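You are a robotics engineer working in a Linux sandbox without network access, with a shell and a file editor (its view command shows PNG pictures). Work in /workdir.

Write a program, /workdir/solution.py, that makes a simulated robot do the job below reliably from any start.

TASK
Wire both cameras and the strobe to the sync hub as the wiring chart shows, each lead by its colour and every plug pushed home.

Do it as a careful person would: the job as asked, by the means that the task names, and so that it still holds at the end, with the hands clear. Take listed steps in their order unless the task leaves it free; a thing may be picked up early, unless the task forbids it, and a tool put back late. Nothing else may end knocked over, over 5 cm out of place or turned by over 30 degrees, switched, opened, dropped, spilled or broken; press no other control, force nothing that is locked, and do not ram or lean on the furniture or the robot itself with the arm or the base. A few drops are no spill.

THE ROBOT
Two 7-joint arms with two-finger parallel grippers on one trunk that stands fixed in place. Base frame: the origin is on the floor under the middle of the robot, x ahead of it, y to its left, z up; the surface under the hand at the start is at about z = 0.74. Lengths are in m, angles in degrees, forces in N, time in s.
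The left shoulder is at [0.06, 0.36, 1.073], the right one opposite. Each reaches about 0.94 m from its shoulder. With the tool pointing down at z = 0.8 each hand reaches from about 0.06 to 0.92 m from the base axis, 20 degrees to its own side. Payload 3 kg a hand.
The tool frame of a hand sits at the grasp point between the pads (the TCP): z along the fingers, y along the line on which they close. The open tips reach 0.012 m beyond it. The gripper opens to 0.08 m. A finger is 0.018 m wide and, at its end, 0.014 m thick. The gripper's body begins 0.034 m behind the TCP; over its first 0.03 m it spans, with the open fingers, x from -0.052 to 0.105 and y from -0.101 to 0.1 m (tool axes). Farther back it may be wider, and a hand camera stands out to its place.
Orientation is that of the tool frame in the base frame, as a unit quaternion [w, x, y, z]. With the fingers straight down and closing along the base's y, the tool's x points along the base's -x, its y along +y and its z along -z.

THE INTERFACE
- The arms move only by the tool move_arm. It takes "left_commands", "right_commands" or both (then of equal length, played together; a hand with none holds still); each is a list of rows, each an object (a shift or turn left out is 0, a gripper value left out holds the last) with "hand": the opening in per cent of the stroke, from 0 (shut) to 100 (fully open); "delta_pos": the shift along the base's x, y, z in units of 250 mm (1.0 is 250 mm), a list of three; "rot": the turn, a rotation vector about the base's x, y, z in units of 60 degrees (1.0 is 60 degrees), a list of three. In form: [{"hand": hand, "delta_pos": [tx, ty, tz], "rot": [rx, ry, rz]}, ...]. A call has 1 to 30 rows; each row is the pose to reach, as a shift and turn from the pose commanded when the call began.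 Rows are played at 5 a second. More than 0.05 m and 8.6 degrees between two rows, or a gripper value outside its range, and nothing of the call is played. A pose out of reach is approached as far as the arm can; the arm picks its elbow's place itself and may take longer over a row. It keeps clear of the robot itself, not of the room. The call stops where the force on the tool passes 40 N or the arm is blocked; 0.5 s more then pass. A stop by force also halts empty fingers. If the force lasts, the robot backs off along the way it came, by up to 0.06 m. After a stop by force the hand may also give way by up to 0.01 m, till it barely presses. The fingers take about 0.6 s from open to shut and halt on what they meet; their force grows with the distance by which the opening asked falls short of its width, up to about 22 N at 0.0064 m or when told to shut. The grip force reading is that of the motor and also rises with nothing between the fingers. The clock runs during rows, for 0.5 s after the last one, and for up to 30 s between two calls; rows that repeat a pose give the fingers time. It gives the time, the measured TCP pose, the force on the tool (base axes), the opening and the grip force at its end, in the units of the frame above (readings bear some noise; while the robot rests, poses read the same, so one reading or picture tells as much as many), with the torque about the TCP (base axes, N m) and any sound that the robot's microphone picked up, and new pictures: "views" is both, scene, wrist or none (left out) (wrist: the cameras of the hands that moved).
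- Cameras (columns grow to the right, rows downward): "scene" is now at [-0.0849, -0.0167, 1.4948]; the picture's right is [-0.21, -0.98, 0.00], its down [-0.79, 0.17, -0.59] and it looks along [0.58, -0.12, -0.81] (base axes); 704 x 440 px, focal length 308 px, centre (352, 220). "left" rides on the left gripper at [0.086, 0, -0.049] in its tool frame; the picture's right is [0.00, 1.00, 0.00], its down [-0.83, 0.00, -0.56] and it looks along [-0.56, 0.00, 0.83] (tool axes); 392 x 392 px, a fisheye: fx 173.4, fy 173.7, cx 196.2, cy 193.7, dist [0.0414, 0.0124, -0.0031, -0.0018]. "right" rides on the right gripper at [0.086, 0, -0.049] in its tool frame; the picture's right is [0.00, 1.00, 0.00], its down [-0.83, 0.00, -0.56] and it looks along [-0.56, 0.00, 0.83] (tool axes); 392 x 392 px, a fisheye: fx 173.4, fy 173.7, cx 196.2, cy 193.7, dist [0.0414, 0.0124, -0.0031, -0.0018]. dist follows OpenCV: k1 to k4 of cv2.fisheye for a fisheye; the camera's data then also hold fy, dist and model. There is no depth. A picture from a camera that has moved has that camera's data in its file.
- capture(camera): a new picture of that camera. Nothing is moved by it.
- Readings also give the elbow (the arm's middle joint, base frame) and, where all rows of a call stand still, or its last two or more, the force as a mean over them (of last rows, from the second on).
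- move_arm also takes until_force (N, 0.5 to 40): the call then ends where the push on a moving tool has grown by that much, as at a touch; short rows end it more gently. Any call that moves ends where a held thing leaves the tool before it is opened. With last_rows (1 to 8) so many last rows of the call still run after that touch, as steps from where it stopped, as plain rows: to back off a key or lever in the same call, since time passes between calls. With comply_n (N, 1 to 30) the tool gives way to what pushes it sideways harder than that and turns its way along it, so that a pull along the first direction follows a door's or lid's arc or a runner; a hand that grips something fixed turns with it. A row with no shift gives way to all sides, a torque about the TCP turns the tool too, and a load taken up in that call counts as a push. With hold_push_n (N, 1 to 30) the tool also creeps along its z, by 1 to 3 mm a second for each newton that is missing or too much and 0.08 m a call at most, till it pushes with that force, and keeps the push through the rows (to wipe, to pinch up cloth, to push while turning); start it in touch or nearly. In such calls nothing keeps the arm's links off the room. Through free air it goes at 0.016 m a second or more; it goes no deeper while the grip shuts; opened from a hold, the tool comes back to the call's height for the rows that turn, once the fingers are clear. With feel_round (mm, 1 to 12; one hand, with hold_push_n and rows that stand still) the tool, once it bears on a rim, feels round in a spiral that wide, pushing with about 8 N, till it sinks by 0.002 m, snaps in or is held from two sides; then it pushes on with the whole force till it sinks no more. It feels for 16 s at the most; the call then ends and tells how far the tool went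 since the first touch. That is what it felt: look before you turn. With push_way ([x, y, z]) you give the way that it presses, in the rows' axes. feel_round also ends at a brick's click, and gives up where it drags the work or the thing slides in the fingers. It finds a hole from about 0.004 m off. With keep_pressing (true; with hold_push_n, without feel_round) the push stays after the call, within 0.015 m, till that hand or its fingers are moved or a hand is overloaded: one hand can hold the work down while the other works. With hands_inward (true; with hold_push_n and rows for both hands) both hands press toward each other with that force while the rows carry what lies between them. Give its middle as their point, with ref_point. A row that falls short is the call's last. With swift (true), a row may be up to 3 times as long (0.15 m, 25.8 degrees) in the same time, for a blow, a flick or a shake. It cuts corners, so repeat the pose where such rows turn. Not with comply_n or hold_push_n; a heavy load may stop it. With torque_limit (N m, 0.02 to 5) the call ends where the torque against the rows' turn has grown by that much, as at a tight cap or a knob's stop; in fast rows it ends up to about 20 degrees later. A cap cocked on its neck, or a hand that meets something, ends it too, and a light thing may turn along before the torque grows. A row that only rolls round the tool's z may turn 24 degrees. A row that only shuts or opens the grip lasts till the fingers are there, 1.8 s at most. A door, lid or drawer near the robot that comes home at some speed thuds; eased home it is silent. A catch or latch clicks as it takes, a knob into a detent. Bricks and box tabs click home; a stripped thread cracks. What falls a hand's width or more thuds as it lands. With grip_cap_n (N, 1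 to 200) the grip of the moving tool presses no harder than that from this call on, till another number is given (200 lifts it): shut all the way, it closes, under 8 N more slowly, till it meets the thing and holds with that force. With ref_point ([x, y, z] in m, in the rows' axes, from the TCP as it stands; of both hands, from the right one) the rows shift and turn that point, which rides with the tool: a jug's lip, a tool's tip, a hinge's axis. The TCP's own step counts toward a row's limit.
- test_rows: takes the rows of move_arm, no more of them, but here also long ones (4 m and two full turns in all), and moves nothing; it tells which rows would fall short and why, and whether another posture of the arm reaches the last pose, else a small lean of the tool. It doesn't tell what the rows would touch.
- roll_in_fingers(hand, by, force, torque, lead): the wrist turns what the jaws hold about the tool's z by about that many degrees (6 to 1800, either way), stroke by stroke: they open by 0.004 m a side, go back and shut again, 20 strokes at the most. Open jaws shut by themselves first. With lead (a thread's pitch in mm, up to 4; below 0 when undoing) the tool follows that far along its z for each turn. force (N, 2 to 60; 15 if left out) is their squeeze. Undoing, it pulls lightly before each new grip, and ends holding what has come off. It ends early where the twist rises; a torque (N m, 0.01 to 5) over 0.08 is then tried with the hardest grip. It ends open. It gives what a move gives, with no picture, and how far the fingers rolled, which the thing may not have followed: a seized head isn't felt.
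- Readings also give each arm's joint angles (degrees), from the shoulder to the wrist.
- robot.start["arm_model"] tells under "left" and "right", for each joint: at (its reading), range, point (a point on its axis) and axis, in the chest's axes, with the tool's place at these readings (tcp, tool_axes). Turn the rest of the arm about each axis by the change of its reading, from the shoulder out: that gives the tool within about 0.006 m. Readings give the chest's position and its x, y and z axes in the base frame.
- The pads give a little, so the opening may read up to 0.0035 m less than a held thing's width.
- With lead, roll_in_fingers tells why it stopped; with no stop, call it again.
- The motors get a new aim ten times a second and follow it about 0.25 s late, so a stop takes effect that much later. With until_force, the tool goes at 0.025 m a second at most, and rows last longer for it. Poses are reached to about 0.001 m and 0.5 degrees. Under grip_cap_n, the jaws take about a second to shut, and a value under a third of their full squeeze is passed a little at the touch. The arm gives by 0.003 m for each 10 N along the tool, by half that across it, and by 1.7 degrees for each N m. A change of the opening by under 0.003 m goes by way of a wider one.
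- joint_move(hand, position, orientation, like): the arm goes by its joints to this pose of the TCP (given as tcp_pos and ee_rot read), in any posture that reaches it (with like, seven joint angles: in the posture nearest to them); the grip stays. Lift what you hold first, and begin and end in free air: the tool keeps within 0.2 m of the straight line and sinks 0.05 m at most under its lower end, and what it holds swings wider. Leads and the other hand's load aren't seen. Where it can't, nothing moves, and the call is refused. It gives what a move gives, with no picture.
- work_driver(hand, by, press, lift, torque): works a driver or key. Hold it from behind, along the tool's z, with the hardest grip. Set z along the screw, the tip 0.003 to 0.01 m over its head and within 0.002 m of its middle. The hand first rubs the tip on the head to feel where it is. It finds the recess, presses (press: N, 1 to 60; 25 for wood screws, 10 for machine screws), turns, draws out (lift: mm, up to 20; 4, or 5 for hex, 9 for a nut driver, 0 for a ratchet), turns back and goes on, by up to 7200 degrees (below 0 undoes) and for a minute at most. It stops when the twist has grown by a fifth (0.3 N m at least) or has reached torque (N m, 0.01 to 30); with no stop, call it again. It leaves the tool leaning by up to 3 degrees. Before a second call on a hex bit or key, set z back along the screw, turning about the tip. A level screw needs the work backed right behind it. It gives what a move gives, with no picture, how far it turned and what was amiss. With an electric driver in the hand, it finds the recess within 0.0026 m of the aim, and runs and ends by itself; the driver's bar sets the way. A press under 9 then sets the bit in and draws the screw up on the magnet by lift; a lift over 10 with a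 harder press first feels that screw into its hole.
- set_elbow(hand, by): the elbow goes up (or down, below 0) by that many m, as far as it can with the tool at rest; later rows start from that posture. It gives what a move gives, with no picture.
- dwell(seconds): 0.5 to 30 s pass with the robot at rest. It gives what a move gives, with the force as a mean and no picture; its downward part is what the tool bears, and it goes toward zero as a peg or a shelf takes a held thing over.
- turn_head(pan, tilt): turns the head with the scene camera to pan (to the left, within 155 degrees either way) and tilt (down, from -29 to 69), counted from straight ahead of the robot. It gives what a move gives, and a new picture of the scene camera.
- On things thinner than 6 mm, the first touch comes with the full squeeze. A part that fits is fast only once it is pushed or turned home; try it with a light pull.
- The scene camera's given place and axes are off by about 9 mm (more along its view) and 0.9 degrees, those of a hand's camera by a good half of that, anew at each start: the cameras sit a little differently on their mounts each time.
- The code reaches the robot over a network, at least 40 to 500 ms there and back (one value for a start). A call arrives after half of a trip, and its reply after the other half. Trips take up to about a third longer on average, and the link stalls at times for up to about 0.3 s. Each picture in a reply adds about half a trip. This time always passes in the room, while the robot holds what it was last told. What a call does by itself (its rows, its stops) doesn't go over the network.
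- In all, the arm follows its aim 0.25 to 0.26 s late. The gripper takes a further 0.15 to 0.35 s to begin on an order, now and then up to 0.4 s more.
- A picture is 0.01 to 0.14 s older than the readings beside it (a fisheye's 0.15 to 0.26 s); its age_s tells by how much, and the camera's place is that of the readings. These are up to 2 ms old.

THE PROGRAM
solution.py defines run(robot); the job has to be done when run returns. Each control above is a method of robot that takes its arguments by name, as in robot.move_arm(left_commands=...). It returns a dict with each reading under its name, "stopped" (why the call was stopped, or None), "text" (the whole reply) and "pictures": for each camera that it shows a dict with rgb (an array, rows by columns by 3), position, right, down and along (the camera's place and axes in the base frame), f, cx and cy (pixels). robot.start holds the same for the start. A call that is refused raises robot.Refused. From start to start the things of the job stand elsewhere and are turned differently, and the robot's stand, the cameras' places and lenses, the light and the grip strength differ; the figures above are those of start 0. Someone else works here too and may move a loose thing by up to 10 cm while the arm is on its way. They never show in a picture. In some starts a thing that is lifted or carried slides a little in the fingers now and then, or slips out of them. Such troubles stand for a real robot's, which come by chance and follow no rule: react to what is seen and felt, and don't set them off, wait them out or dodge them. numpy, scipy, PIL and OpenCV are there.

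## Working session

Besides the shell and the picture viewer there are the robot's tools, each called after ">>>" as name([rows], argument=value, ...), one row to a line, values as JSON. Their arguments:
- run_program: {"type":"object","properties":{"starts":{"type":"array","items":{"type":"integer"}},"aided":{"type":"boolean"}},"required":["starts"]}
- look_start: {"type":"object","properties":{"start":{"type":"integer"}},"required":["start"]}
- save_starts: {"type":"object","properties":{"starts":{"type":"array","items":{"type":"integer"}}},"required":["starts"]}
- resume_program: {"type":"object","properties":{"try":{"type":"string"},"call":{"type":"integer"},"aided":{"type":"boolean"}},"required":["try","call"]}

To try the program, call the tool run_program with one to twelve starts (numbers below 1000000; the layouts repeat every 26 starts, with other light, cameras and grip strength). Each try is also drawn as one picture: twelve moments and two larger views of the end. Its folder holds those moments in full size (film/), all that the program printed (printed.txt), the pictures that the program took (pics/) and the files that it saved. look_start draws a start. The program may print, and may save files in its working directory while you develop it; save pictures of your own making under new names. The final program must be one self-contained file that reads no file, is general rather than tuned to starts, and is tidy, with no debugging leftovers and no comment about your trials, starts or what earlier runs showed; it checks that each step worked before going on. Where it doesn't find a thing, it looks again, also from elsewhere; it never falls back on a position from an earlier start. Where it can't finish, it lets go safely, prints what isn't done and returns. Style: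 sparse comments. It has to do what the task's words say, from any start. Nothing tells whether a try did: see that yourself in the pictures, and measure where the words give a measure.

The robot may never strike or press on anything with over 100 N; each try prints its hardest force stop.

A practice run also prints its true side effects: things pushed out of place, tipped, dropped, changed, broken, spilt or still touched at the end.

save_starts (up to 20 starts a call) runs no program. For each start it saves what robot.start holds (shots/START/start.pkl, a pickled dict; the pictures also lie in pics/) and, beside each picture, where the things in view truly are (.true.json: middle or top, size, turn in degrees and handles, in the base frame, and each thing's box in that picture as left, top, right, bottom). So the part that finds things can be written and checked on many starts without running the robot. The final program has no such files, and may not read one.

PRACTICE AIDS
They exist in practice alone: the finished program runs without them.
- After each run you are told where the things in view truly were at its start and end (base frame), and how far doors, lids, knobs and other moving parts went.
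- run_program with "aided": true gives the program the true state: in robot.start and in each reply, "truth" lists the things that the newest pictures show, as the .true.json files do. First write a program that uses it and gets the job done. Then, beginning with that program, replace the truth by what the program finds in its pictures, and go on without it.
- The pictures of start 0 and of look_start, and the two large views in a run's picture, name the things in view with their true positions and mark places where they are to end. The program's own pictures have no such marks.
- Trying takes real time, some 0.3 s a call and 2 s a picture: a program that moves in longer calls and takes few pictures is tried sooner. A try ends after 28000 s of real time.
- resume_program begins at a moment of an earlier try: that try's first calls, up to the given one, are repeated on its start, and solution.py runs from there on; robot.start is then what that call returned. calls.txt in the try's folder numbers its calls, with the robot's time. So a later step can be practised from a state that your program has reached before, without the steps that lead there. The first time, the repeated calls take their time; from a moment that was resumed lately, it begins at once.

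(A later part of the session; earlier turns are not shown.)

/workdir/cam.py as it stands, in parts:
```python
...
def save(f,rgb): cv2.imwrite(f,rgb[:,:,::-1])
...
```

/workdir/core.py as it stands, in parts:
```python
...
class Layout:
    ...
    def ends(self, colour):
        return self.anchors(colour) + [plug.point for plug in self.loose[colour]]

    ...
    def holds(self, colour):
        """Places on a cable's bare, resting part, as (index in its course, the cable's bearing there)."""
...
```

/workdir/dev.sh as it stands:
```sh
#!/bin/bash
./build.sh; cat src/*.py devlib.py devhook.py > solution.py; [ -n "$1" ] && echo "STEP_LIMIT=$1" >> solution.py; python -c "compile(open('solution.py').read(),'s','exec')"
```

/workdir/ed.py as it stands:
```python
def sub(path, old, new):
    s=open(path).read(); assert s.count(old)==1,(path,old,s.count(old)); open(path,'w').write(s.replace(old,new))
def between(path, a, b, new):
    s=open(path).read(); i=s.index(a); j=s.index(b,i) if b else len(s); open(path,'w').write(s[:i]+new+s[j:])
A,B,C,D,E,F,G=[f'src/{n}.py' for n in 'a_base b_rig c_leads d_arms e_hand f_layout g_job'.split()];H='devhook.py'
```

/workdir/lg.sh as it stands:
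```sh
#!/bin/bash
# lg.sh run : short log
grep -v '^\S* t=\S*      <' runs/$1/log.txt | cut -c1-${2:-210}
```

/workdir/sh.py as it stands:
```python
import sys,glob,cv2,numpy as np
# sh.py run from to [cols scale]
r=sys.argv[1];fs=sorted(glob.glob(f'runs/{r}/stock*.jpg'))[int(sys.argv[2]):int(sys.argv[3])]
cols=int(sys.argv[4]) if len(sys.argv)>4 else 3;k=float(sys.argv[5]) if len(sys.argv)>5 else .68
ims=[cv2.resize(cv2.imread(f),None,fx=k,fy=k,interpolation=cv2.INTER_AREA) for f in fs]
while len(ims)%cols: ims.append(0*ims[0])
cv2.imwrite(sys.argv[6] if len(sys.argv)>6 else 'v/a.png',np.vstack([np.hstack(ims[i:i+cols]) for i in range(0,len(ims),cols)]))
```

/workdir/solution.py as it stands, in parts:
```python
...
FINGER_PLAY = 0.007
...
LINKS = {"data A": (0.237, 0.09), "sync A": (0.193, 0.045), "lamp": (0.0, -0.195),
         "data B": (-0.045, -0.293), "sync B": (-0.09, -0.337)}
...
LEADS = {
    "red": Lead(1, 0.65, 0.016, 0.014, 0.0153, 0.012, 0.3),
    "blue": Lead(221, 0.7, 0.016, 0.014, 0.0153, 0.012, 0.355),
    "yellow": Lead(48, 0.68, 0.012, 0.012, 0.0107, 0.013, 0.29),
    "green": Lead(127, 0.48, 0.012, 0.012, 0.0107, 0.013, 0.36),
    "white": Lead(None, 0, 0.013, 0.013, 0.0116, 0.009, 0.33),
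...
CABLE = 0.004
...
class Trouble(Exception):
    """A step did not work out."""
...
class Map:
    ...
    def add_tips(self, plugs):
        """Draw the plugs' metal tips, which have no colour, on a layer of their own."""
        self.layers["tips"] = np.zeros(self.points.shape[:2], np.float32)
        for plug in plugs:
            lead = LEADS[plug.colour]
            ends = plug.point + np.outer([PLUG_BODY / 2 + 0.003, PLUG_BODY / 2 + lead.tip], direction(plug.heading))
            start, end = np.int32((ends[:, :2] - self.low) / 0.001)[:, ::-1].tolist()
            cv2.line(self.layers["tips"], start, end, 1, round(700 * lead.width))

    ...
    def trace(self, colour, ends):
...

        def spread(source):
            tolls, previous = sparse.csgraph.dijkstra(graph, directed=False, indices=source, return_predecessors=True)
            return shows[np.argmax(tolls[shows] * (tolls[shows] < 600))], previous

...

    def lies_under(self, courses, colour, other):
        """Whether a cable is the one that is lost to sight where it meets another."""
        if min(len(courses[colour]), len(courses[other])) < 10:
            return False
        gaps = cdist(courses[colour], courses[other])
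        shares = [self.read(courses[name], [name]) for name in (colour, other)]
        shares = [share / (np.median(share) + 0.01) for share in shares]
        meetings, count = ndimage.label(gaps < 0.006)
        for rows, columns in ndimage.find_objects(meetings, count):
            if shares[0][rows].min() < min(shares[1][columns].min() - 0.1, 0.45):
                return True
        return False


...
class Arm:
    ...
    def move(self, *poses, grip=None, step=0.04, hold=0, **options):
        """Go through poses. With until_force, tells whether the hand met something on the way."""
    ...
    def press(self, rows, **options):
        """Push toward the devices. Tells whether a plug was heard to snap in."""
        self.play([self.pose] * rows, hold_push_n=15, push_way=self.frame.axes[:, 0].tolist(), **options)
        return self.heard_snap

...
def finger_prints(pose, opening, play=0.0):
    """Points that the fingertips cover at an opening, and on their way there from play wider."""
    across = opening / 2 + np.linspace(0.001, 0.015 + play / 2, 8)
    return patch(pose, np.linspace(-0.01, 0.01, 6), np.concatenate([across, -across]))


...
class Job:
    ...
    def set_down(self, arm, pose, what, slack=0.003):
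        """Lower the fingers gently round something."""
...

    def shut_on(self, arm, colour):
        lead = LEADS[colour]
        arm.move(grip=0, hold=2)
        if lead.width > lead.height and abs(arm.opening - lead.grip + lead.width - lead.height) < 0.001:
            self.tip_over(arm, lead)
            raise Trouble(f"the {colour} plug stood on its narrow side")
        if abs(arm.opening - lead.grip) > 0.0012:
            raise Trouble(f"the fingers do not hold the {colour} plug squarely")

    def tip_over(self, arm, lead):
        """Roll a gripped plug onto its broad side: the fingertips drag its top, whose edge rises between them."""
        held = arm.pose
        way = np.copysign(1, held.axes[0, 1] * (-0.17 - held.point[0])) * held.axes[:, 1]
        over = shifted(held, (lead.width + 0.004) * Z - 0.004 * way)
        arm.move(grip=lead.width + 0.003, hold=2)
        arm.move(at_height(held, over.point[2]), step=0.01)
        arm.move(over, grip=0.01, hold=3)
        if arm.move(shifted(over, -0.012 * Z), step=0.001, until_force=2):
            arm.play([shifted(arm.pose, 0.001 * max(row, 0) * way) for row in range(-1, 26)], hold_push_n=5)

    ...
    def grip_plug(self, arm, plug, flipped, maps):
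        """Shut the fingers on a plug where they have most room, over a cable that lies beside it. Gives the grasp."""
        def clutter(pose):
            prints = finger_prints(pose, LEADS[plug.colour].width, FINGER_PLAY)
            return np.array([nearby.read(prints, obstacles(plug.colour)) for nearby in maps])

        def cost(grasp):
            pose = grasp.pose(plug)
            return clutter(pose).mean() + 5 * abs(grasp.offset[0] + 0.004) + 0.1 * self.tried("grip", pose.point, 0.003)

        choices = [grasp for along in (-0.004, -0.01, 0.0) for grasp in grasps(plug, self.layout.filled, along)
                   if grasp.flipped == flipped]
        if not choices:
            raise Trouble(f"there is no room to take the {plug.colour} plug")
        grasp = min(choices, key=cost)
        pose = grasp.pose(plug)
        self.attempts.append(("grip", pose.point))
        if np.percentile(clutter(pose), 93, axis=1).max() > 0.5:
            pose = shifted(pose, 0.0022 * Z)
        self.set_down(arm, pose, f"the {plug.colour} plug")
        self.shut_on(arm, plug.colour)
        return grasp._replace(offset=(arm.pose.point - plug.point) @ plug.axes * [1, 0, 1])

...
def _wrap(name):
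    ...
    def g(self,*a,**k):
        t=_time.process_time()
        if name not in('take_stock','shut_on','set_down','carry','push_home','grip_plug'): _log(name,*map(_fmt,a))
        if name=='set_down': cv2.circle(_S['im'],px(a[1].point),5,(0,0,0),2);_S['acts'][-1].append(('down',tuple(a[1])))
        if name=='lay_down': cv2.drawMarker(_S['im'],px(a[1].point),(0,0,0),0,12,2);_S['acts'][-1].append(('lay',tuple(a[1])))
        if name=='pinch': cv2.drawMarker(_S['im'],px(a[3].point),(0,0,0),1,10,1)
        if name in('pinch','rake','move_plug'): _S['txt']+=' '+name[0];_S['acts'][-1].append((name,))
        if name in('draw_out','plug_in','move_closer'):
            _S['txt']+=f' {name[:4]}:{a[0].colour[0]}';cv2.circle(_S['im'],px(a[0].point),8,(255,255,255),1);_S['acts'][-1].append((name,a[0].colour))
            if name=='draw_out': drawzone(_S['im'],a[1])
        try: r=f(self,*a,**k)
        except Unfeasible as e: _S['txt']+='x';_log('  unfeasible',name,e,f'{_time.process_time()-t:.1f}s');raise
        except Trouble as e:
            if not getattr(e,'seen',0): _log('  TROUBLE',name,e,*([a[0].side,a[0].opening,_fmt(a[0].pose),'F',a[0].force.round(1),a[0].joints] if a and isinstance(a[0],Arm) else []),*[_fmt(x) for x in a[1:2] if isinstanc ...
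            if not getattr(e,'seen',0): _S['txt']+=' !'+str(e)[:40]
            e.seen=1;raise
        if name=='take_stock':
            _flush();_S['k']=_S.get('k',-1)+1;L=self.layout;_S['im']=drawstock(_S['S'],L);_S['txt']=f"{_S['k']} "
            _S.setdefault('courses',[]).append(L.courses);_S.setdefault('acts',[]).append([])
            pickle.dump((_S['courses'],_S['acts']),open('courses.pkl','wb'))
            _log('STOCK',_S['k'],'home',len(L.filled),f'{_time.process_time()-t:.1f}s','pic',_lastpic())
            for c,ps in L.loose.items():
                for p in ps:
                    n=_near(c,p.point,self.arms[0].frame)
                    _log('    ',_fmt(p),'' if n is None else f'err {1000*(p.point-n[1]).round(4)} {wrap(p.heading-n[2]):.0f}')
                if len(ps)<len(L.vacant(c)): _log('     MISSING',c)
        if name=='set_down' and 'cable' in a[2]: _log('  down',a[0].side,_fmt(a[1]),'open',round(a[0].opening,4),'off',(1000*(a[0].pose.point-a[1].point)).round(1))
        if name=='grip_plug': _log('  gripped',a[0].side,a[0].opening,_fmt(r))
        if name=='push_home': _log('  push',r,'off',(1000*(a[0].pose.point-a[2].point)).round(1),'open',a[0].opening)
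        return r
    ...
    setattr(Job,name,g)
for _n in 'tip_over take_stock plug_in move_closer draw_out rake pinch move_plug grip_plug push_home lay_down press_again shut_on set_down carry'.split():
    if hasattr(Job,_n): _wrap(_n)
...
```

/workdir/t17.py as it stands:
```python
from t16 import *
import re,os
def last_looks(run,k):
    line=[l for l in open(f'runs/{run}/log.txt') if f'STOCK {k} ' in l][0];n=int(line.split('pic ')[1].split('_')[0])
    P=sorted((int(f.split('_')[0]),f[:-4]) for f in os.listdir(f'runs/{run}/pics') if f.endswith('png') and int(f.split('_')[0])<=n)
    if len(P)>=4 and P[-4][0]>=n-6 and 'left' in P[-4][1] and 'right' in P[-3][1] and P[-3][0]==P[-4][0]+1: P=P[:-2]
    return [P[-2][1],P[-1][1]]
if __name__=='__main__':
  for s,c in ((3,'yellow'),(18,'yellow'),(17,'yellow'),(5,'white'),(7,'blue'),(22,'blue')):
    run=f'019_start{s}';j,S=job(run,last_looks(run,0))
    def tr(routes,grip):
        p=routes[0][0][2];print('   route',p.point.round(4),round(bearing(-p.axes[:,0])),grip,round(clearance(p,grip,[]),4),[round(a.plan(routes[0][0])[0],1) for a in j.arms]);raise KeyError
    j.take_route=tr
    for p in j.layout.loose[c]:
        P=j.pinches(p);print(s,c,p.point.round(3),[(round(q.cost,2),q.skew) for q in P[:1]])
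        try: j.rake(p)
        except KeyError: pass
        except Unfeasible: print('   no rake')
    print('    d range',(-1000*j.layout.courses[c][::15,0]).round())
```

View /workdir/v/a.png

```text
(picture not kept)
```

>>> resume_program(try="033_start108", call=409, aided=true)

```text
start 108: the program ran to its end; ended at 1572 s after 163 calls; force stops 1, the hardest at 40 N; side effects: none; picture: runs/035_start108/film.png
truly, at the start (base frame, m): red lead middle [0.429, 0.057, 0.743]; red plug middle [0.458, 0.228, 0.747], turned -9.0 degrees; red plug middle [0.4, -0.114, 0.747], turned 170.0 degrees; green lead middle [0.426, -0.057, 0.744]; green plug middle [0.437, 0.147, 0.746], turned -4.0 degrees; green plug middle [0.416, -0.261, 0.746], turned 177.0 degrees; white lead middle [0.546, -0.125, 0.743]; white plug middle [0.549, 0.056, 0.746], turned 13.0 degrees; white plug middle [0.493, -0.303, 0.746], turned 162.0 degrees; blue lead middle [0.541, -0.121, 0.744]; blue plug middle [0.526, 0.081, 0.747], turned -5.0 degrees; blue plug middle [0.562, -0.322, 0.747], turned 176.0 degrees; yellow lead middle [0.613, -0.026, 0.743]; yellow plug middle [0.625, 0.148, 0.746], turned -2.0 degrees; yellow plug middle [0.602, -0.199, 0.746], turned 176.0 degrees; lens middle [0.515, 0.405, 0.759], turned 90.0 degrees
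truly, at the end (base frame, m): red lead middle [0.595, 0.13, 0.784]; red plug middle [0.632, 0.235, 0.78], turned -90.0 degrees; red plug middle [0.576, 0.015, 0.758], turned -110.0 degrees; green lead middle [0.543, -0.211, 0.761]; green plug middle [0.633, -0.092, 0.78], turned -90.0 degrees; green plug middle [0.631, -0.339, 0.78], turned -90.0 degrees; white lead middle [0.545, -0.104, 0.761]; white plug middle [0.631, -0.002, 0.78], turned -90.0 degrees; white plug middle [0.63, -0.197, 0.78], turned -90.0 degrees; blue lead middle [0.546, -0.173, 0.759]; blue plug middle [0.632, -0.047, 0.78], turned -90.0 degrees; blue plug middle [0.632, -0.295, 0.78], turned -90.0 degrees; yellow lead middle [0.533, 0.031, 0.765]; yellow plug middle [0.619, -0.019, 0.746], turned 75.0 degrees; yellow plug middle [0.633, 0.043, 0.78], turned -90.0 degrees; diffuser cap middle [0.435, 0.49, 0.746], turned 90.0 degrees
Setback: the red plug stood on its narrow side.
A green plug is in its socket.
A white plug is in its socket.
Setback: the yellow plug is not clearly seen.
A red plug is in its socket.
Setback: the yellow plug is not clearly seen.
Looking again: no way is found to go on.
Looking again: no way is found to go on.
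Giving up: no way is found to go on.
Not wired: yellow.
```

```bash
cd /workdir && ./lg.sh 035_start108 190 | head -90; python sh.py 035_start108 0 9 3 0.68
```

```text
[33 t=1248] STOCK 0 home 6 7.0s pic 496_right
[33 t=1248] plug_in <red [-0.17   0.238  0.006] h120 p0 s1.26>
[39 t=1264]   sight <red [-0.1688  0.2359  0.0071] h121 p-0 s0.83> err(along,across,up) [-0.6  1.2 -1.1] h -23.1 p -0.3
[42 t=1272] tip_over left [1 0.65 0.016 0.014 0.0153 0.012]
[47 t=1286]   TROUBLE shut_on the red plug stood on its narrow side left 0.0096 P([-0.1822  0.2223  0.0272] yaw-59) F [0.9 1.5 4.8] [ 21.   21.3  -2.  146.3  -9.7  17.  -30.5] pic 503_left
[53 t=1295] STOCK 1 home 6 4.9s pic 517_right
[53 t=1295] draw_out <yellow [-0.022 -0.02   0.006] h-20 p0 s1.19> .
[53 t=1295]   unfeasible draw_out  0.0s
[53 t=1295] draw_out <green [-0.092 -0.002  0.006] h70 p0 s1.11> .
[53 t=1295] pinch green P([-0.1048 -0.042   0.012 ] yaw-109) 0.013999999999999999 P([-0.14  -0.082  0.047] yaw-109)
[57 t=1308]   centred by [-3.8  1.3  0. ]
[59 t=1314]   down left P([-0.1086 -0.0407  0.012 ] yaw-109) open 0.0142 off [-1.7 -0.3  0.7]
[67 t=1329] STOCK 2 home 6 4.8s pic 532_right
[67 t=1329] draw_out <yellow [-0.022 -0.02   0.006] h-20 p0 s1.18> .
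[67 t=1329]   unfeasible draw_out  0.0s
[67 t=1329] plug_in <green [-0.132 -0.032  0.006] h70 p0 s1.09>
[73 t=1345]   sight <green [-0.1324 -0.0316  0.0067] h71 p-0 s0.90> err(along,across,up) [-2.4  0.5  0.6] h 0.8 p 0.8
[76 t=1354]   gripped left 0.0109 G(f1 l6 [-0.0045  0.      0.0087])
[80 t=1368]    text heard: snap
[80 t=1368]    press {'feel_round': 4} True [12.4  0.5  1.1]
[80 t=1368]   push True off [-0.6  0.1  1.3] open 0.011
[86 t=1379] STOCK 3 home 7 4.2s pic 551_right
[86 t=1379] draw_out <yellow [-0.022 -0.02   0.006] h-20 p0 s1.18> .
[86 t=1379]   unfeasible draw_out  0.0s
[86 t=1379] plug_in <white [-0.184  0.076  0.006] h100 p0 s0.89>
[92 t=1394]   sight <white [-0.1846  0.079   0.0074] h101 p1 s0.79> err(along,across,up) [-0.4  0.1  0.3] h -0.4 p 0.9
[95 t=1402]   gripped right 0.0114 G(f0 l6 [-0.0052  0.      0.0085])
[99 t=1418]    text heard: snap
[99 t=1418]    press {'feel_round': 4} True [ 9.7 -0.1  0.6]
[99 t=1418]   push True off [0.6 0.2 1.2] open 0.0114
[105 t=1427] STOCK 4 home 8 3.9s pic 571_right
[105 t=1427] plug_in <yellow [-0.154  0.038  0.006] h150 p0 s0.99>
[111 t=1440]   TROUBLE plug_in the yellow plug is not clearly seen pic 577_left
[117 t=1448] STOCK 5 home 8 3.9s pic 583_right
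[117 t=1448] plug_in <red [-0.182  0.23   0.006] h130 p0 s1.25>
[123 t=1462]   sight <red [-0.18    0.2282  0.0071] h130 p-0 s0.91> err(along,across,up) [-0.6  0.8 -0. ] h 0.1 p -0.5
[126 t=1470]   gripped left 0.0154 G(f1 l6 [-0.004  0.     0.009])
[130 t=1491]    text heard: snap
[130 t=1491]    press {'feel_round': 4} True [5.1 0.8 0.2]
[130 t=1491]   push True off [0.7 0.1 0.2] open 0.0154
[136 t=1502] STOCK 6 home 9 3.2s pic 603_right
[136 t=1502] plug_in <yellow [-0.118  0.022  0.006] h-20 p0 s0.91>
[136 t=1502]   unfeasible plug_in  1.4s
[136 t=1502] move_closer <yellow [-0.118  0.022  0.006] h-20 p0 s0.91>
[136 t=1502] move_plug <yellow [-0.118  0.022  0.006] h-20 p0 s0.91> <yellow [-0.16   0.193  0.006] h60 p0 s0.91>
[136 t=1502]   unfeasible move_plug  1.4s
[136 t=1502] move_plug <yellow [-0.118  0.022  0.006] h-20 p0 s0.91> <yellow [-0.16    0.1246  0.006 ] h60 p0 s0.91>
[136 t=1502]   unfeasible move_plug  1.5s
[136 t=1502] move_plug <yellow [-0.118  0.022  0.006] h-20 p0 s0.91> <yellow [-0.16    0.0733  0.006 ] h60 p0 s0.91>
[136 t=1502]   unfeasible move_plug  1.4s
[136 t=1502]   unfeasible move_closer  4.3s
[136 t=1502] draw_out <yellow [-0.118  0.022  0.006] h-20 p0 s0.91> .
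[136 t=1502] move_plug <yellow [-0.118  0.022  0.006] h-20 p0 s0.91> <yellow [-0.1016  0.042   0.006 ] h90 p0 s1.00>
[142 t=1524]   TROUBLE move_plug the yellow plug is not clearly seen pic 609_right
[148 t=1535] STOCK 7 home 9 3.3s pic 615_right
[148 t=1535] draw_out <yellow [-0.03  -0.014  0.006] h-10 p0 s0.83> .
[148 t=1535]   unfeasible draw_out  0.0s
[154 t=1549] STOCK 8 home 9 3.3s pic 622_right
[154 t=1549] draw_out <yellow [-0.032 -0.014  0.006] h-10 p0 s0.85> .
[154 t=1549]   unfeasible draw_out  0.0s
[160 t=1563] STOCK 9 home 9 3.2s pic 628_right
[160 t=1563] draw_out <yellow [-0.034 -0.012  0.006] h-10 p0 s0.89> .
[160 t=1563]   unfeasible draw_out  0.0s
[162 t=1571] FINAL red [-13.4 236.8  40.2] 0 0
[162 t=1571] FINAL yellow [-13.   44.8  40.1] 0 1
[162 t=1571] FINAL red [-69.3  17.1  18.7] -20 -33
[162 t=1571] FINAL white [-13.1  -0.2  40.1] 0 -1
[162 t=1571] FINAL yellow [-24.1 -17.6   6.1] 165 2
[162 t=1571] FINAL blue [-13.6 -45.2  40.2] 0 0
[162 t=1571] FINAL green [-13.1 -90.2  40.2] 0 -1
[162 t=1571] FINAL white [ -14.2 -195.2   40.1] 0 -1
[162 t=1571] FINAL blue [ -13.7 -293.2   40.1] 0 1
[162 t=1571] FINAL green [ -15.3 -337.2   40.2] 0 0
[162 t=1571] END
```

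View /workdir/v/a.png

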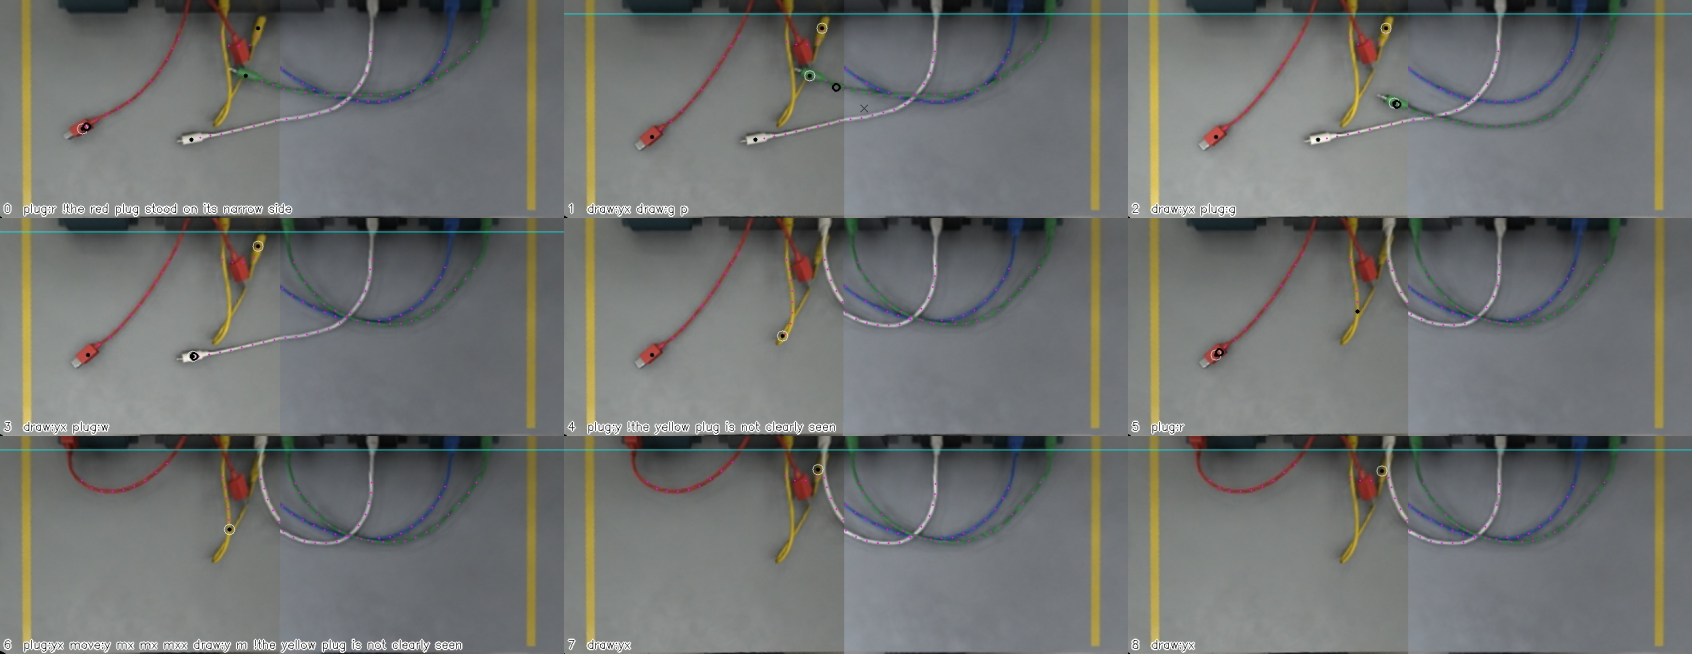

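```bash
cd /workdir && cat > e2.py <<'EOF'
from ed import *
between(C,'''        def spread(source):
''','''    def lies_under(''','''        def way(start, end=None):
            """The cells along the cable from one to another, or else to the farthest that shows."""
            tolls, previous = sparse.csgraph.dijkstra(graph, directed=False, indices=start, return_predecessors=True)
            cells = [shows[np.argmax(tolls[shows] * (tolls[shows] < 600))] if end is None else end]
            while cells[-1] != start:
                cells.append(previous[cells[-1]])
            return cells[::-1]

        known = [shows[np.linalg.norm(points[shows, :2] - end[:2], axis=1).argmin()] for end in ends]
        course = way(*known or way(own.argmax())[-1:])
        if len(known) == 2 and 0.002 * len(course) < 0.45 * LEADS[colour].length:
            # So short a way cuts across a bight.
            outward = way(known[0])
            course = outward[:-1] + way(outward[-1], known[1])
        return ndimage.gaussian_filter1d(points[course], 2, axis=0, mode="nearest")

''')
between(G,'''    def shut_on(self, arm, colour):
''','''    def tip_over(''','''    def shut_on(self, arm, pose, colour):
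        self.set_down(arm, pose, f"the {colour} plug")
        arm.move(grip=0, hold=2)

    def check_grip(self, arm, colour):
        if abs(arm.opening - LEADS[colour].grip) > 0.0012:
            raise Trouble(f"the fingers do not hold the {colour} plug squarely")

''')
sub(G,'''            prints = finger_prints(pose, LEADS[plug.colour].width, FINGER_PLAY)
''','''            prints = finger_prints(pose, lead.width, FINGER_PLAY)
''')
sub(G,'''        choices = [grasp for along in''','''        lead = LEADS[plug.colour]
        choices = [grasp for along in''')
sub(G,'''        self.set_down(arm, pose, f"the {plug.colour} plug")
        self.shut_on(arm, plug.colour)
        return grasp''','''        self.shut_on(arm, pose, plug.colour)
        if lead.width > lead.height and abs(arm.opening - lead.grip + lead.width - lead.height) < 0.001:
            self.tip_over(arm, lead)
            raise Trouble(f"the {plug.colour} plug stood on its narrow side")
        self.check_grip(arm, plug.colour)
        return grasp''')
sub(G,'''        self.set_down(arm, pose, f"the {plug.colour} plug")
        self.shut_on(arm, plug.colour)
        arm.press(8)''','''        self.shut_on(arm, pose, plug.colour)
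        if arm.opening < 2 * CABLE:
            del self.felt[y]
            raise Trouble(f"a {plug.colour} plug is not in its socket after all")
        self.check_grip(arm, plug.colour)
        arm.press(8)''')
sub(H,"'shut_on','set_down','carry'","'shut_on','check_grip','set_down','carry'")
sub(H,"press_again shut_on set_down","press_again shut_on check_grip set_down")
EOF
python e2.py && ./dev.sh 25 && cat >> solution.py <<'EOF'
_i2=Job.__init__
def _i3(self,robot):
    _i2(self,robot);self.felt={y:y for v in LINKS.values() for y in v}
Job.__init__=_i3
EOF
python t20.py 035:108:1,2,3 032:50:5,13,25
```

```text
108/1 rygw plug:r x0 0.5
108/2 rygw plug:r x0 0.6
108/3 ryw plug:r x0 0.7
50/5 wyrgb draw:w pinch x0 4.8
50/13 wgyb draw:g move_plug x0 2.5
50/25 wgy plug:w x0 0.8
```

View /workdir/v/a.png

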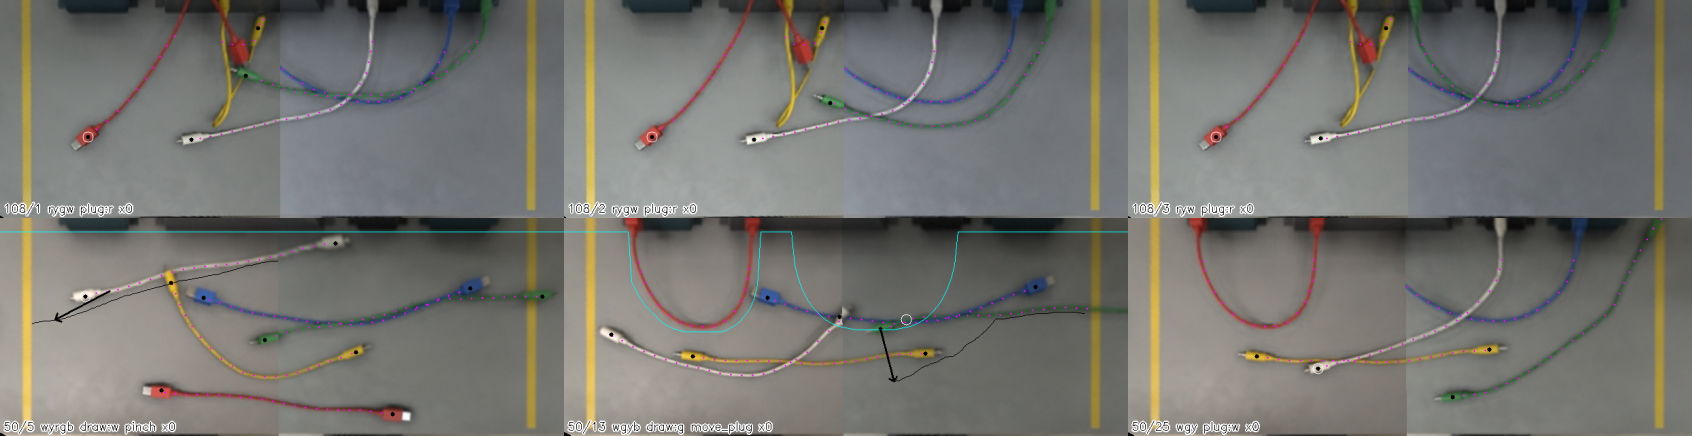

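```bash
cd /workdir && cat > t33.py <<'EOF'
from t20 import *
run='035_start108'
for k in (1,2,3):
    j,S=job(run,last_looks(run,k));L=j.layout;C=L.courses['yellow']
    print(k,len(C),[e.round(3) for e in L.ends('yellow')],len(L.holds('yellow')));print((1000*C[::6,:2]).round().tolist())
im=L.bench.layers['yellow'][140:360,400:620][::-1,::-1]
cam.save('v/a.png',cv2.resize(np.dstack([im*255]*3).astype(np.uint8),None,fx=2,fy=2))
EOF
python t33.py
```

```text
1 52 [array([-0.04 ,  0.045,  0.04 ]), array([-0.022, -0.02 ,  0.006])] 0
[[-41.0, 32.0], [-46.0, 22.0], [-46.0, 10.0], [-46.0, -2.0], [-40.0, -13.0], [-28.0, -18.0], [-16.0, -23.0], [-7.0, -29.0], [-16.0, -23.0]]
2 54 [array([-0.04 ,  0.045,  0.04 ]), array([-0.022, -0.02 ,  0.006])] 0
[[-36.0, 35.0], [-44.0, 26.0], [-46.0, 14.0], [-46.0, 2.0], [-43.0, -10.0], [-32.0, -17.0], [-20.0, -21.0], [-9.0, -26.0], [-12.0, -24.0]]
3 52 [array([-0.04 ,  0.045,  0.04 ]), array([-0.022, -0.02 ,  0.006])] 0
[[-41.0, 32.0], [-46.0, 22.0], [-46.0, 10.0], [-46.0, -2.0], [-40.0, -13.0], [-28.0, -18.0], [-16.0, -22.0], [-7.0, -29.0], [-16.0, -22.0]]
```

```bash
cd /workdir && cat > e3.py <<'EOF'
from ed import *
between(C,'''        def way(start, end=None):
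''','''    def lies_under(''','''        def farthest(cells):
            tolls = sparse.csgraph.dijkstra(graph, directed=False, indices=cells, min_only=True)[shows]
            return shows[np.argmax(tolls * (tolls < 600))]

        def way(start, end):
            _, following = sparse.csgraph.dijkstra(graph, directed=False, indices=end, return_predecessors=True)
            cells = [start]
            while cells[-1] != end:
                cells.append(following[cells[-1]])
            return cells

        stops = [shows[np.linalg.norm(points[shows, :2] - end[:2], axis=1).argmin()] for end in ends]
        stops = stops or [farthest([own.argmax()])]
        course = way(*stops) if len(stops) == 2 else []
        # A way that is much shorter than the cable has cut across a bight.
        if 0.002 * len(course) < 0.45 * LEADS[colour].length:
            stops.insert(1, farthest(stops))
            course = np.concatenate([way(*pair) for pair in zip(stops, stops[1:])])
        return ndimage.gaussian_filter1d(points[course], 2, axis=0, mode="nearest")

''')
EOF
python e3.py && ./dev.sh 25 && cat >> solution.py <<'EOF'
_i2=Job.__init__
def _i3(self,robot):
    _i2(self,robot);self.felt={y:y for v in LINKS.values() for y in v}
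Job.__init__=_i3
EOF
python t33.py; python t20.py 032:50:5,13,16,25 032:57:0,3
```

```text
1 153 [array([-0.04 ,  0.045,  0.04 ]), array([-0.022, -0.02 ,  0.006])] 65
[[-42.0, 33.0], [-52.0, 28.0], [-64.0, 26.0], [-76.0, 25.0], [-88.0, 23.0], [-100.0, 22.0], [-112.0, 22.0], [-124.0, 22.0], [-136.0, 26.0], [-148.0, 32.0], [-160.0, 40.0], [-165.0, 43.0], [-154.0, 35.0], [-142.0, 29.0], [-130.0, 23.0], [-118.0, 22.0], [-106.0, 22.0], [-94.0, 22.0], [-82.0, 24.0], [-71.0, 22.0], [-68.0, 12.0], [-68.0, 0.0], [-62.0, -9.0], [-50.0, -11.0], [-38.0, -15.0], [-26.0, -19.0]]
2 154 [array([-0.04 ,  0.045,  0.04 ]), array([-0.022, -0.02 ,  0.006])] 66
[[-36.0, 35.0], [-46.0, 30.0], [-58.0, 28.0], [-70.0, 26.0], [-82.0, 25.0], [-94.0, 24.0], [-106.0, 22.0], [-118.0, 22.0], [-130.0, 24.0], [-142.0, 29.0], [-154.0, 36.0], [-164.0, 44.0], [-156.0, 38.0], [-144.0, 30.0], [-132.0, 25.0], [-120.0, 22.0], [-108.0, 22.0], [-96.0, 24.0], [-84.0, 24.0], [-72.0, 23.0], [-68.0, 14.0], [-68.0, 2.0], [-64.0, -8.0], [-52.0, -10.0], [-40.0, -14.0], [-28.0, -18.0]]
3 151 [array([-0.04 ,  0.045,  0.04 ]), array([-0.022, -0.02 ,  0.006])] 63
[[-42.0, 33.0], [-52.0, 28.0], [-64.0, 27.0], [-76.0, 26.0], [-88.0, 24.0], [-100.0, 22.0], [-112.0, 22.0], [-124.0, 22.0], [-136.0, 26.0], [-148.0, 32.0], [-160.0, 40.0], [-162.0, 42.0], [-150.0, 33.0], [-138.0, 27.0], [-126.0, 23.0], [-114.0, 22.0], [-102.0, 22.0], [-90.0, 24.0], [-78.0, 24.0], [-69.0, 20.0], [-68.0, 8.0], [-67.0, -4.0], [-58.0, -10.0], [-46.0, -12.0], [-34.0, -16.0], [-24.0, -20.0]]
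50/5 wyrgb draw:w pinch x0 4.8
50/13 wgyb draw:g move_plug x0 2.3
50/16 gwyb draw:b pinch x0 3.0
50/25 wgy plug:w x0 0.8
57/0 ywbgr draw:y pinch x0 3.2
57/3 wbyrg draw:b pinch x0 4.5
```

>>> resume_program(try="033_start108", call=409, aided=true)

```text
start 108: the program ran to its end; ended at 2316 s after 464 calls; force stops 0; side effects: none; picture: runs/036_start108/film.png
truly, at the start (base frame, m): red lead middle [0.429, 0.057, 0.743]; red plug middle [0.458, 0.228, 0.747], turned -9.0 degrees; red plug middle [0.4, -0.114, 0.747], turned 170.0 degrees; green lead middle [0.426, -0.057, 0.744]; green plug middle [0.437, 0.147, 0.746], turned -4.0 degrees; green plug middle [0.416, -0.261, 0.746], turned 177.0 degrees; white lead middle [0.546, -0.125, 0.743]; white plug middle [0.549, 0.056, 0.746], turned 13.0 degrees; white plug middle [0.493, -0.303, 0.746], turned 162.0 degrees; blue lead middle [0.541, -0.121, 0.744]; blue plug middle [0.526, 0.081, 0.747], turned -5.0 degrees; blue plug middle [0.562, -0.322, 0.747], turned 176.0 degrees; yellow lead middle [0.613, -0.026, 0.743]; yellow plug middle [0.625, 0.148, 0.746], turned -2.0 degrees; yellow plug middle [0.602, -0.199, 0.746], turned 176.0 degrees; lens middle [0.515, 0.405, 0.759], turned 90.0 degrees
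truly, at the end (base frame, m): red lead middle [0.461, -0.1, 0.755]; red plug middle [0.36, -0.14, 0.748], turned -8.0 degrees; red plug middle [0.56, -0.137, 0.748], turned -63.0 degrees; green lead middle [0.545, -0.208, 0.761]; green plug middle [0.633, -0.092, 0.78], turned -90.0 degrees; green plug middle [0.633, -0.339, 0.78], turned -90.0 degrees; white lead middle [0.545, -0.1, 0.76]; white plug middle [0.631, -0.002, 0.78], turned -90.0 degrees; white plug middle [0.631, -0.197, 0.78], turned -90.0 degrees; blue lead middle [0.546, -0.173, 0.758]; blue plug middle [0.632, -0.047, 0.78], turned -90.0 degrees; blue plug middle [0.633, -0.295, 0.78], turned -90.0 degrees; yellow lead middle [0.583, 0.127, 0.772]; yellow plug middle [0.633, 0.191, 0.78], turned 90.0 degrees; yellow plug middle [0.633, 0.043, 0.78], turned -90.0 degrees; diffuser cap middle [0.435, 0.49, 0.746], turned 90.0 degrees
Setback: the red plug stood on its narrow side.
Setback: something is in the way at the yellow cable.
A green plug is in its socket.
A white plug is in its socket.
A red plug is in its socket.
Setback: the yellow plug is not clearly seen.
Setback: something is in the way at the yellow cable.
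Setback: the yellow plug is not clearly seen.
Setback: something is in the way at the yellow cable.
Setback: the yellow plug is not clearly seen.
A yellow plug is in its socket.
Setback: a red plug is not in its socket after all.
Setback: a red plug is not in its socket after all.
Setback: the red cable is not where it seemed to be.
Setback: the fingers do not hold just the red cable.
Setback: the fingers do not hold the red plug squarely.
Giving up: the job takes too many steps.
Not wired: red.
```

```bash
cd /workdir && ./lg.sh 036_start108 190 | awk '/STOCK 13/{f=1} f' | grep -v "opened:\|   off \|centred\|unfeasible" | head -90; python sh.py 036_start108 10 25 3 0.68
```

```text
[226 t=1726] STOCK 13 home 9 3.7s pic 697_right
[226 t=1726] plug_in <yellow [-0.124 -0.04   0.006] h-70 p0 s1.20>
[226 t=1726] move_closer <yellow [-0.124 -0.04   0.006] h-70 p0 s1.20>
[226 t=1726] move_plug <yellow [-0.124 -0.04   0.006] h-70 p0 s1.20> <yellow [-0.16   0.193  0.006] h60 p0 s1.20>
[226 t=1726] move_plug <yellow [-0.124 -0.04   0.006] h-70 p0 s1.20> <yellow [-0.16    0.0998  0.006 ] h60 p0 s1.20>
[226 t=1726] move_plug <yellow [-0.124 -0.04   0.006] h-70 p0 s1.20> <yellow [-0.16    0.0299  0.006 ] h60 p0 s1.20>
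[226 t=1726] draw_out <yellow [-0.124 -0.04   0.006] h-70 p0 s1.20> .
[226 t=1726] pinch yellow P([-0.138  0.002  0.012] yaw-74) 0.013999999999999999 P([-0.15   0.042  0.047] yaw-74)
[232 t=1748]   down left P([-0.1389  0.0017  0.012 ] yaw-74) open 0.0144 off [0.5 0.9 0.4]
[240 t=1762] STOCK 14 home 9 3.5s pic 711_right
[240 t=1762] plug_in <yellow [-0.142 -0.046  0.006] h-80 p0 s1.19>
[240 t=1762] move_closer <yellow [-0.142 -0.046  0.006] h-80 p0 s1.19>
[240 t=1762] move_plug <yellow [-0.142 -0.046  0.006] h-80 p0 s1.19> <yellow [-0.16   0.193  0.006] h60 p0 s1.19>
[240 t=1762] move_plug <yellow [-0.142 -0.046  0.006] h-80 p0 s1.19> <yellow [-0.16    0.0974  0.006 ] h60 p0 s1.19>
[240 t=1762] move_plug <yellow [-0.142 -0.046  0.006] h-80 p0 s1.19> <yellow [-0.16    0.0257  0.006 ] h60 p0 s1.19>
[240 t=1762] draw_out <yellow [-0.142 -0.046  0.006] h-80 p0 s1.19> .
[240 t=1762] pinch yellow P([-0.15   0.02   0.012] yaw-90) 0.013999999999999999 P([-0.16   0.06   0.047] yaw-90)
[246 t=1784]   down left P([-0.152  0.02   0.012] yaw-90) open 0.0146 off [1.4 0.2 0.6]
[254 t=1799] STOCK 15 home 9 3.4s pic 725_right
[254 t=1799] plug_in <yellow [-0.166 -0.022  0.006] h-90 p0 s1.12>
[254 t=1799] move_closer <yellow [-0.166 -0.022  0.006] h-90 p0 s1.12>
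[254 t=1799] move_plug <yellow [-0.166 -0.022  0.006] h-90 p0 s1.12> <yellow [-0.16   0.193  0.006] h60 p0 s1.12>
[254 t=1799] move_plug <yellow [-0.166 -0.022  0.006] h-90 p0 s1.12> <yellow [-0.16   0.107  0.006] h60 p0 s1.12>
[254 t=1799] move_plug <yellow [-0.166 -0.022  0.006] h-90 p0 s1.12> <yellow [-0.16    0.0425  0.006 ] h60 p0 s1.12>
[254 t=1799] draw_out <yellow [-0.166 -0.022  0.006] h-90 p0 s1.12> .
[254 t=1799] pinch yellow P([-0.144  0.088  0.012] yaw-112) 0.013999999999999999 P([-0.14   0.128  0.047] yaw-112)
[260 t=1821]   down left P([-0.144  0.088  0.012] yaw-112) open 0.0135 off [-0.7  0.3  0.7]
[268 t=1836] STOCK 16 home 9 3.7s pic 740_right
[268 t=1836] plug_in <yellow [-0.184  0.002  0.006] h-110 p0 s1.19>
[274 t=1850]   sight <yellow [-0.1826  0.0064  0.0069] h-110 p-1 s0.95> err(along,across,up) [3.7 0.7 0.8] h 179.5 p -0.5
[277 t=1858]   gripped left 0.0108 G(f1 l6 [-0.0019 -0.      0.0107])
[282 t=1887]    text heard: snap
[282 t=1887]    press {'feel_round': 4} True [13.   0.1  1.9]
[282 t=1887]   push True off [1.4 0.1 1.6] open 0.0108
[288 t=1897] STOCK 17 home 10 3.2s pic 760_right
[288 t=1897] press_again <green [-0.0145 -0.337   0.04  ] h0 p0 s1.00>
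[294 t=1914]    text heard: snap
[294 t=1914]    press {} True [ 2.4  0.5 -0.1]
[296 t=1918] press_again <blue [-0.0145 -0.293   0.04  ] h0 p0 s1.00>
[301 t=1929]    press {} False [ 0.4 -0.2  0.1]
[303 t=1934] press_again <white [-0.0145 -0.195   0.04  ] h0 p0 s1.00>
[308 t=1945]    press {} False [ 0.5  0.3 -0.5]
[310 t=1949] press_again <green [-0.0145 -0.09    0.04  ] h0 p0 s1.00>
[316 t=1964]    press {} False [ 0.2 -0.2  0.1]
[318 t=1968] press_again <blue [-0.0145 -0.045   0.04  ] h0 p0 s1.00>
[323 t=1983]    press {} False [ 0.2 -0.2  0.1]
[325 t=1987] press_again <white [-0.0145  0.      0.04  ] h0 p0 s1.00>
[330 t=1998]    press {} False [ 0.2 -0.1 -0.1]
[332 t=2002] press_again <yellow [-0.0145  0.045   0.04  ] h0 p0 s1.00>
[338 t=2018]    press {} False [ 0.2  0.1 -0.2]
[340 t=2022] press_again <red [-0.0145  0.09    0.04  ] h0 p0 s1.00>
[344 t=2035]   TROUBLE press_again a red plug is not in its socket after all pic 760_right
[346 t=2039] press_again <yellow [-0.0145  0.193   0.04  ] h0 p0 s1.00>
[351 t=2050]    press {} False [ 0.7  1.2 -0.2]
[353 t=2055] press_again <red [-0.0145  0.237   0.04  ] h0 p0 s1.00>
[354 t=2058]    text heard: pop
[358 t=2069]   TROUBLE press_again a red plug is not in its socket after all pic 760_right
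[364 t=2081] STOCK 18 home 8 3.4s pic 838_right
[364 t=2081] draw_out <red [-0.07  -0.156  0.002] h0 p0 s1.00> .
[364 t=2081] pinch red P([-0.0429 -0.1483  0.0138] yaw-3) 0.017343578383495564 P([-0.1829 -0.0283  0.0318] yaw7)
[368 t=2092]   TROUBLE pinch the red cable is not where it seemed to be P([-0.0429 -0.1483  0.0138] yaw-3) pic 842_right
[374 t=2100] STOCK 19 home 8 3.8s pic 848_right
[374 t=2100] draw_out <red [-0.1077 -0.154   0.002 ] h0 p0 s1.00> .
[374 t=2100] pinch red P([-0.078  -0.1314  0.012 ] yaw20) 0.013999999999999999 P([-0.23   -0.0714  0.03  ] yaw20)
[381 t=2118]   down right P([-0.0753 -0.1389  0.012 ] yaw20) open 0.014 off [-1.5 -1.   4.8]
[382 t=2120]   TROUBLE pinch the fingers do not hold just the red cable P([-0.078  -0.1314  0.012 ] yaw20) pic 852_right
[388 t=2128] STOCK 20 home 8 3.2s pic 863_right
[388 t=2128] draw_out <red [-0.014 -0.1    0.006] h40 p0 s0.83> .
[388 t=2128] move_plug <red [-0.138 -0.222  0.006] h160 p0 s1.23> <red [-0.23  -0.342  0.007] h-90 p0 s1.00>
[394 t=2141]   sight <red [-0.1465 -0.2274  0.0076] h82 p3 s0.83> err(along,across,up) [-1.8  2.3 -2.6] h -35.5 p 6.7
[397 t=2150]   TROUBLE check_grip the fingers do not hold the red plug squarely right 0.0002 P([-0.1462 -0.2322  0.0194] yaw-99) F [ 0.2 -0.6 -0.6] [ 15.2  25.2   3.8 142.7  37.2  10.1  80.7
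[403 t=2159] STOCK 21 home 8 3.1s pic 878_right
[403 t=2159] draw_out <red [-0.0709 -0.14    0.002 ] h0 p0 s1.00> .
[403 t=2159] move_plug <red [-0.162 -0.208  0.006] h-180 p0 s1.10> <red [-0.2316 -0.328   0.007 ] h-90 p0 s1.00>
[409 t=2171]   sight <red [-0.1477 -0.1821  0.0071] h96 p-0 s0.89> err(along,across,up) [-0.2  0.2  0. ] h 0.6 p 0.8
[412 t=2181]   gripped right 0.0155 G(f1 l6 [-0.005   0.      0.0111])
[413 t=2191] lay_down right P([-0.2316 -0.323   0.0181] yaw90)
[421 t=2205] STOCK 22 home 8 3.4s pic 896_right
[421 t=2205] draw_out <red [-0.0626 -0.238   0.002 ] h0 p0 s1.00> .
[421 t=2205] pinch red P([-0.16   -0.2382  0.012 ] yaw7) 0.013999999999999999 P([-0.18   -0.1582  0.03  ] yaw7)
[428 t=2223]   down right P([-0.16   -0.2382  0.012 ] yaw7) open 0.0145 off [ 1.  -0.3  0.7]
[436 t=2239] STOCK 23 home 8 3.2s pic 912_right
[436 t=2239] draw_out <red [-0.0807 -0.1759  0.002 ] h0 p0 s1.00> .
[436 t=2239] pinch red P([-0.16   -0.1626  0.012 ] yaw155) 0.013999999999999999 P([-0.18   -0.1026  0.03  ] yaw155)
[443 t=2260]   down left P([-0.1604 -0.1635  0.012 ] yaw155) open 0.0141 off [-2.1  0.9  0.6]
[451 t=2279] STOCK 24 home 8 3.1s pic 927_right
[451 t=2279] draw_out <red [-0.1    -0.1597  0.002 ] h0 p0 s1.00> .
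[451 t=2279] pinch red P([-0.176  -0.1042  0.012 ] yaw141) 0.013999999999999999 P([-0.19   -0.0442  0.03  ] yaw141)
[458 t=2300]   down left P([-0.1766 -0.105   0.012 ] yaw141) open 0.0135 off [-0.1 -0.4  1.6]
[463 t=2316] FINAL yellow [-10.1 193.1  40.1] 180 0
```

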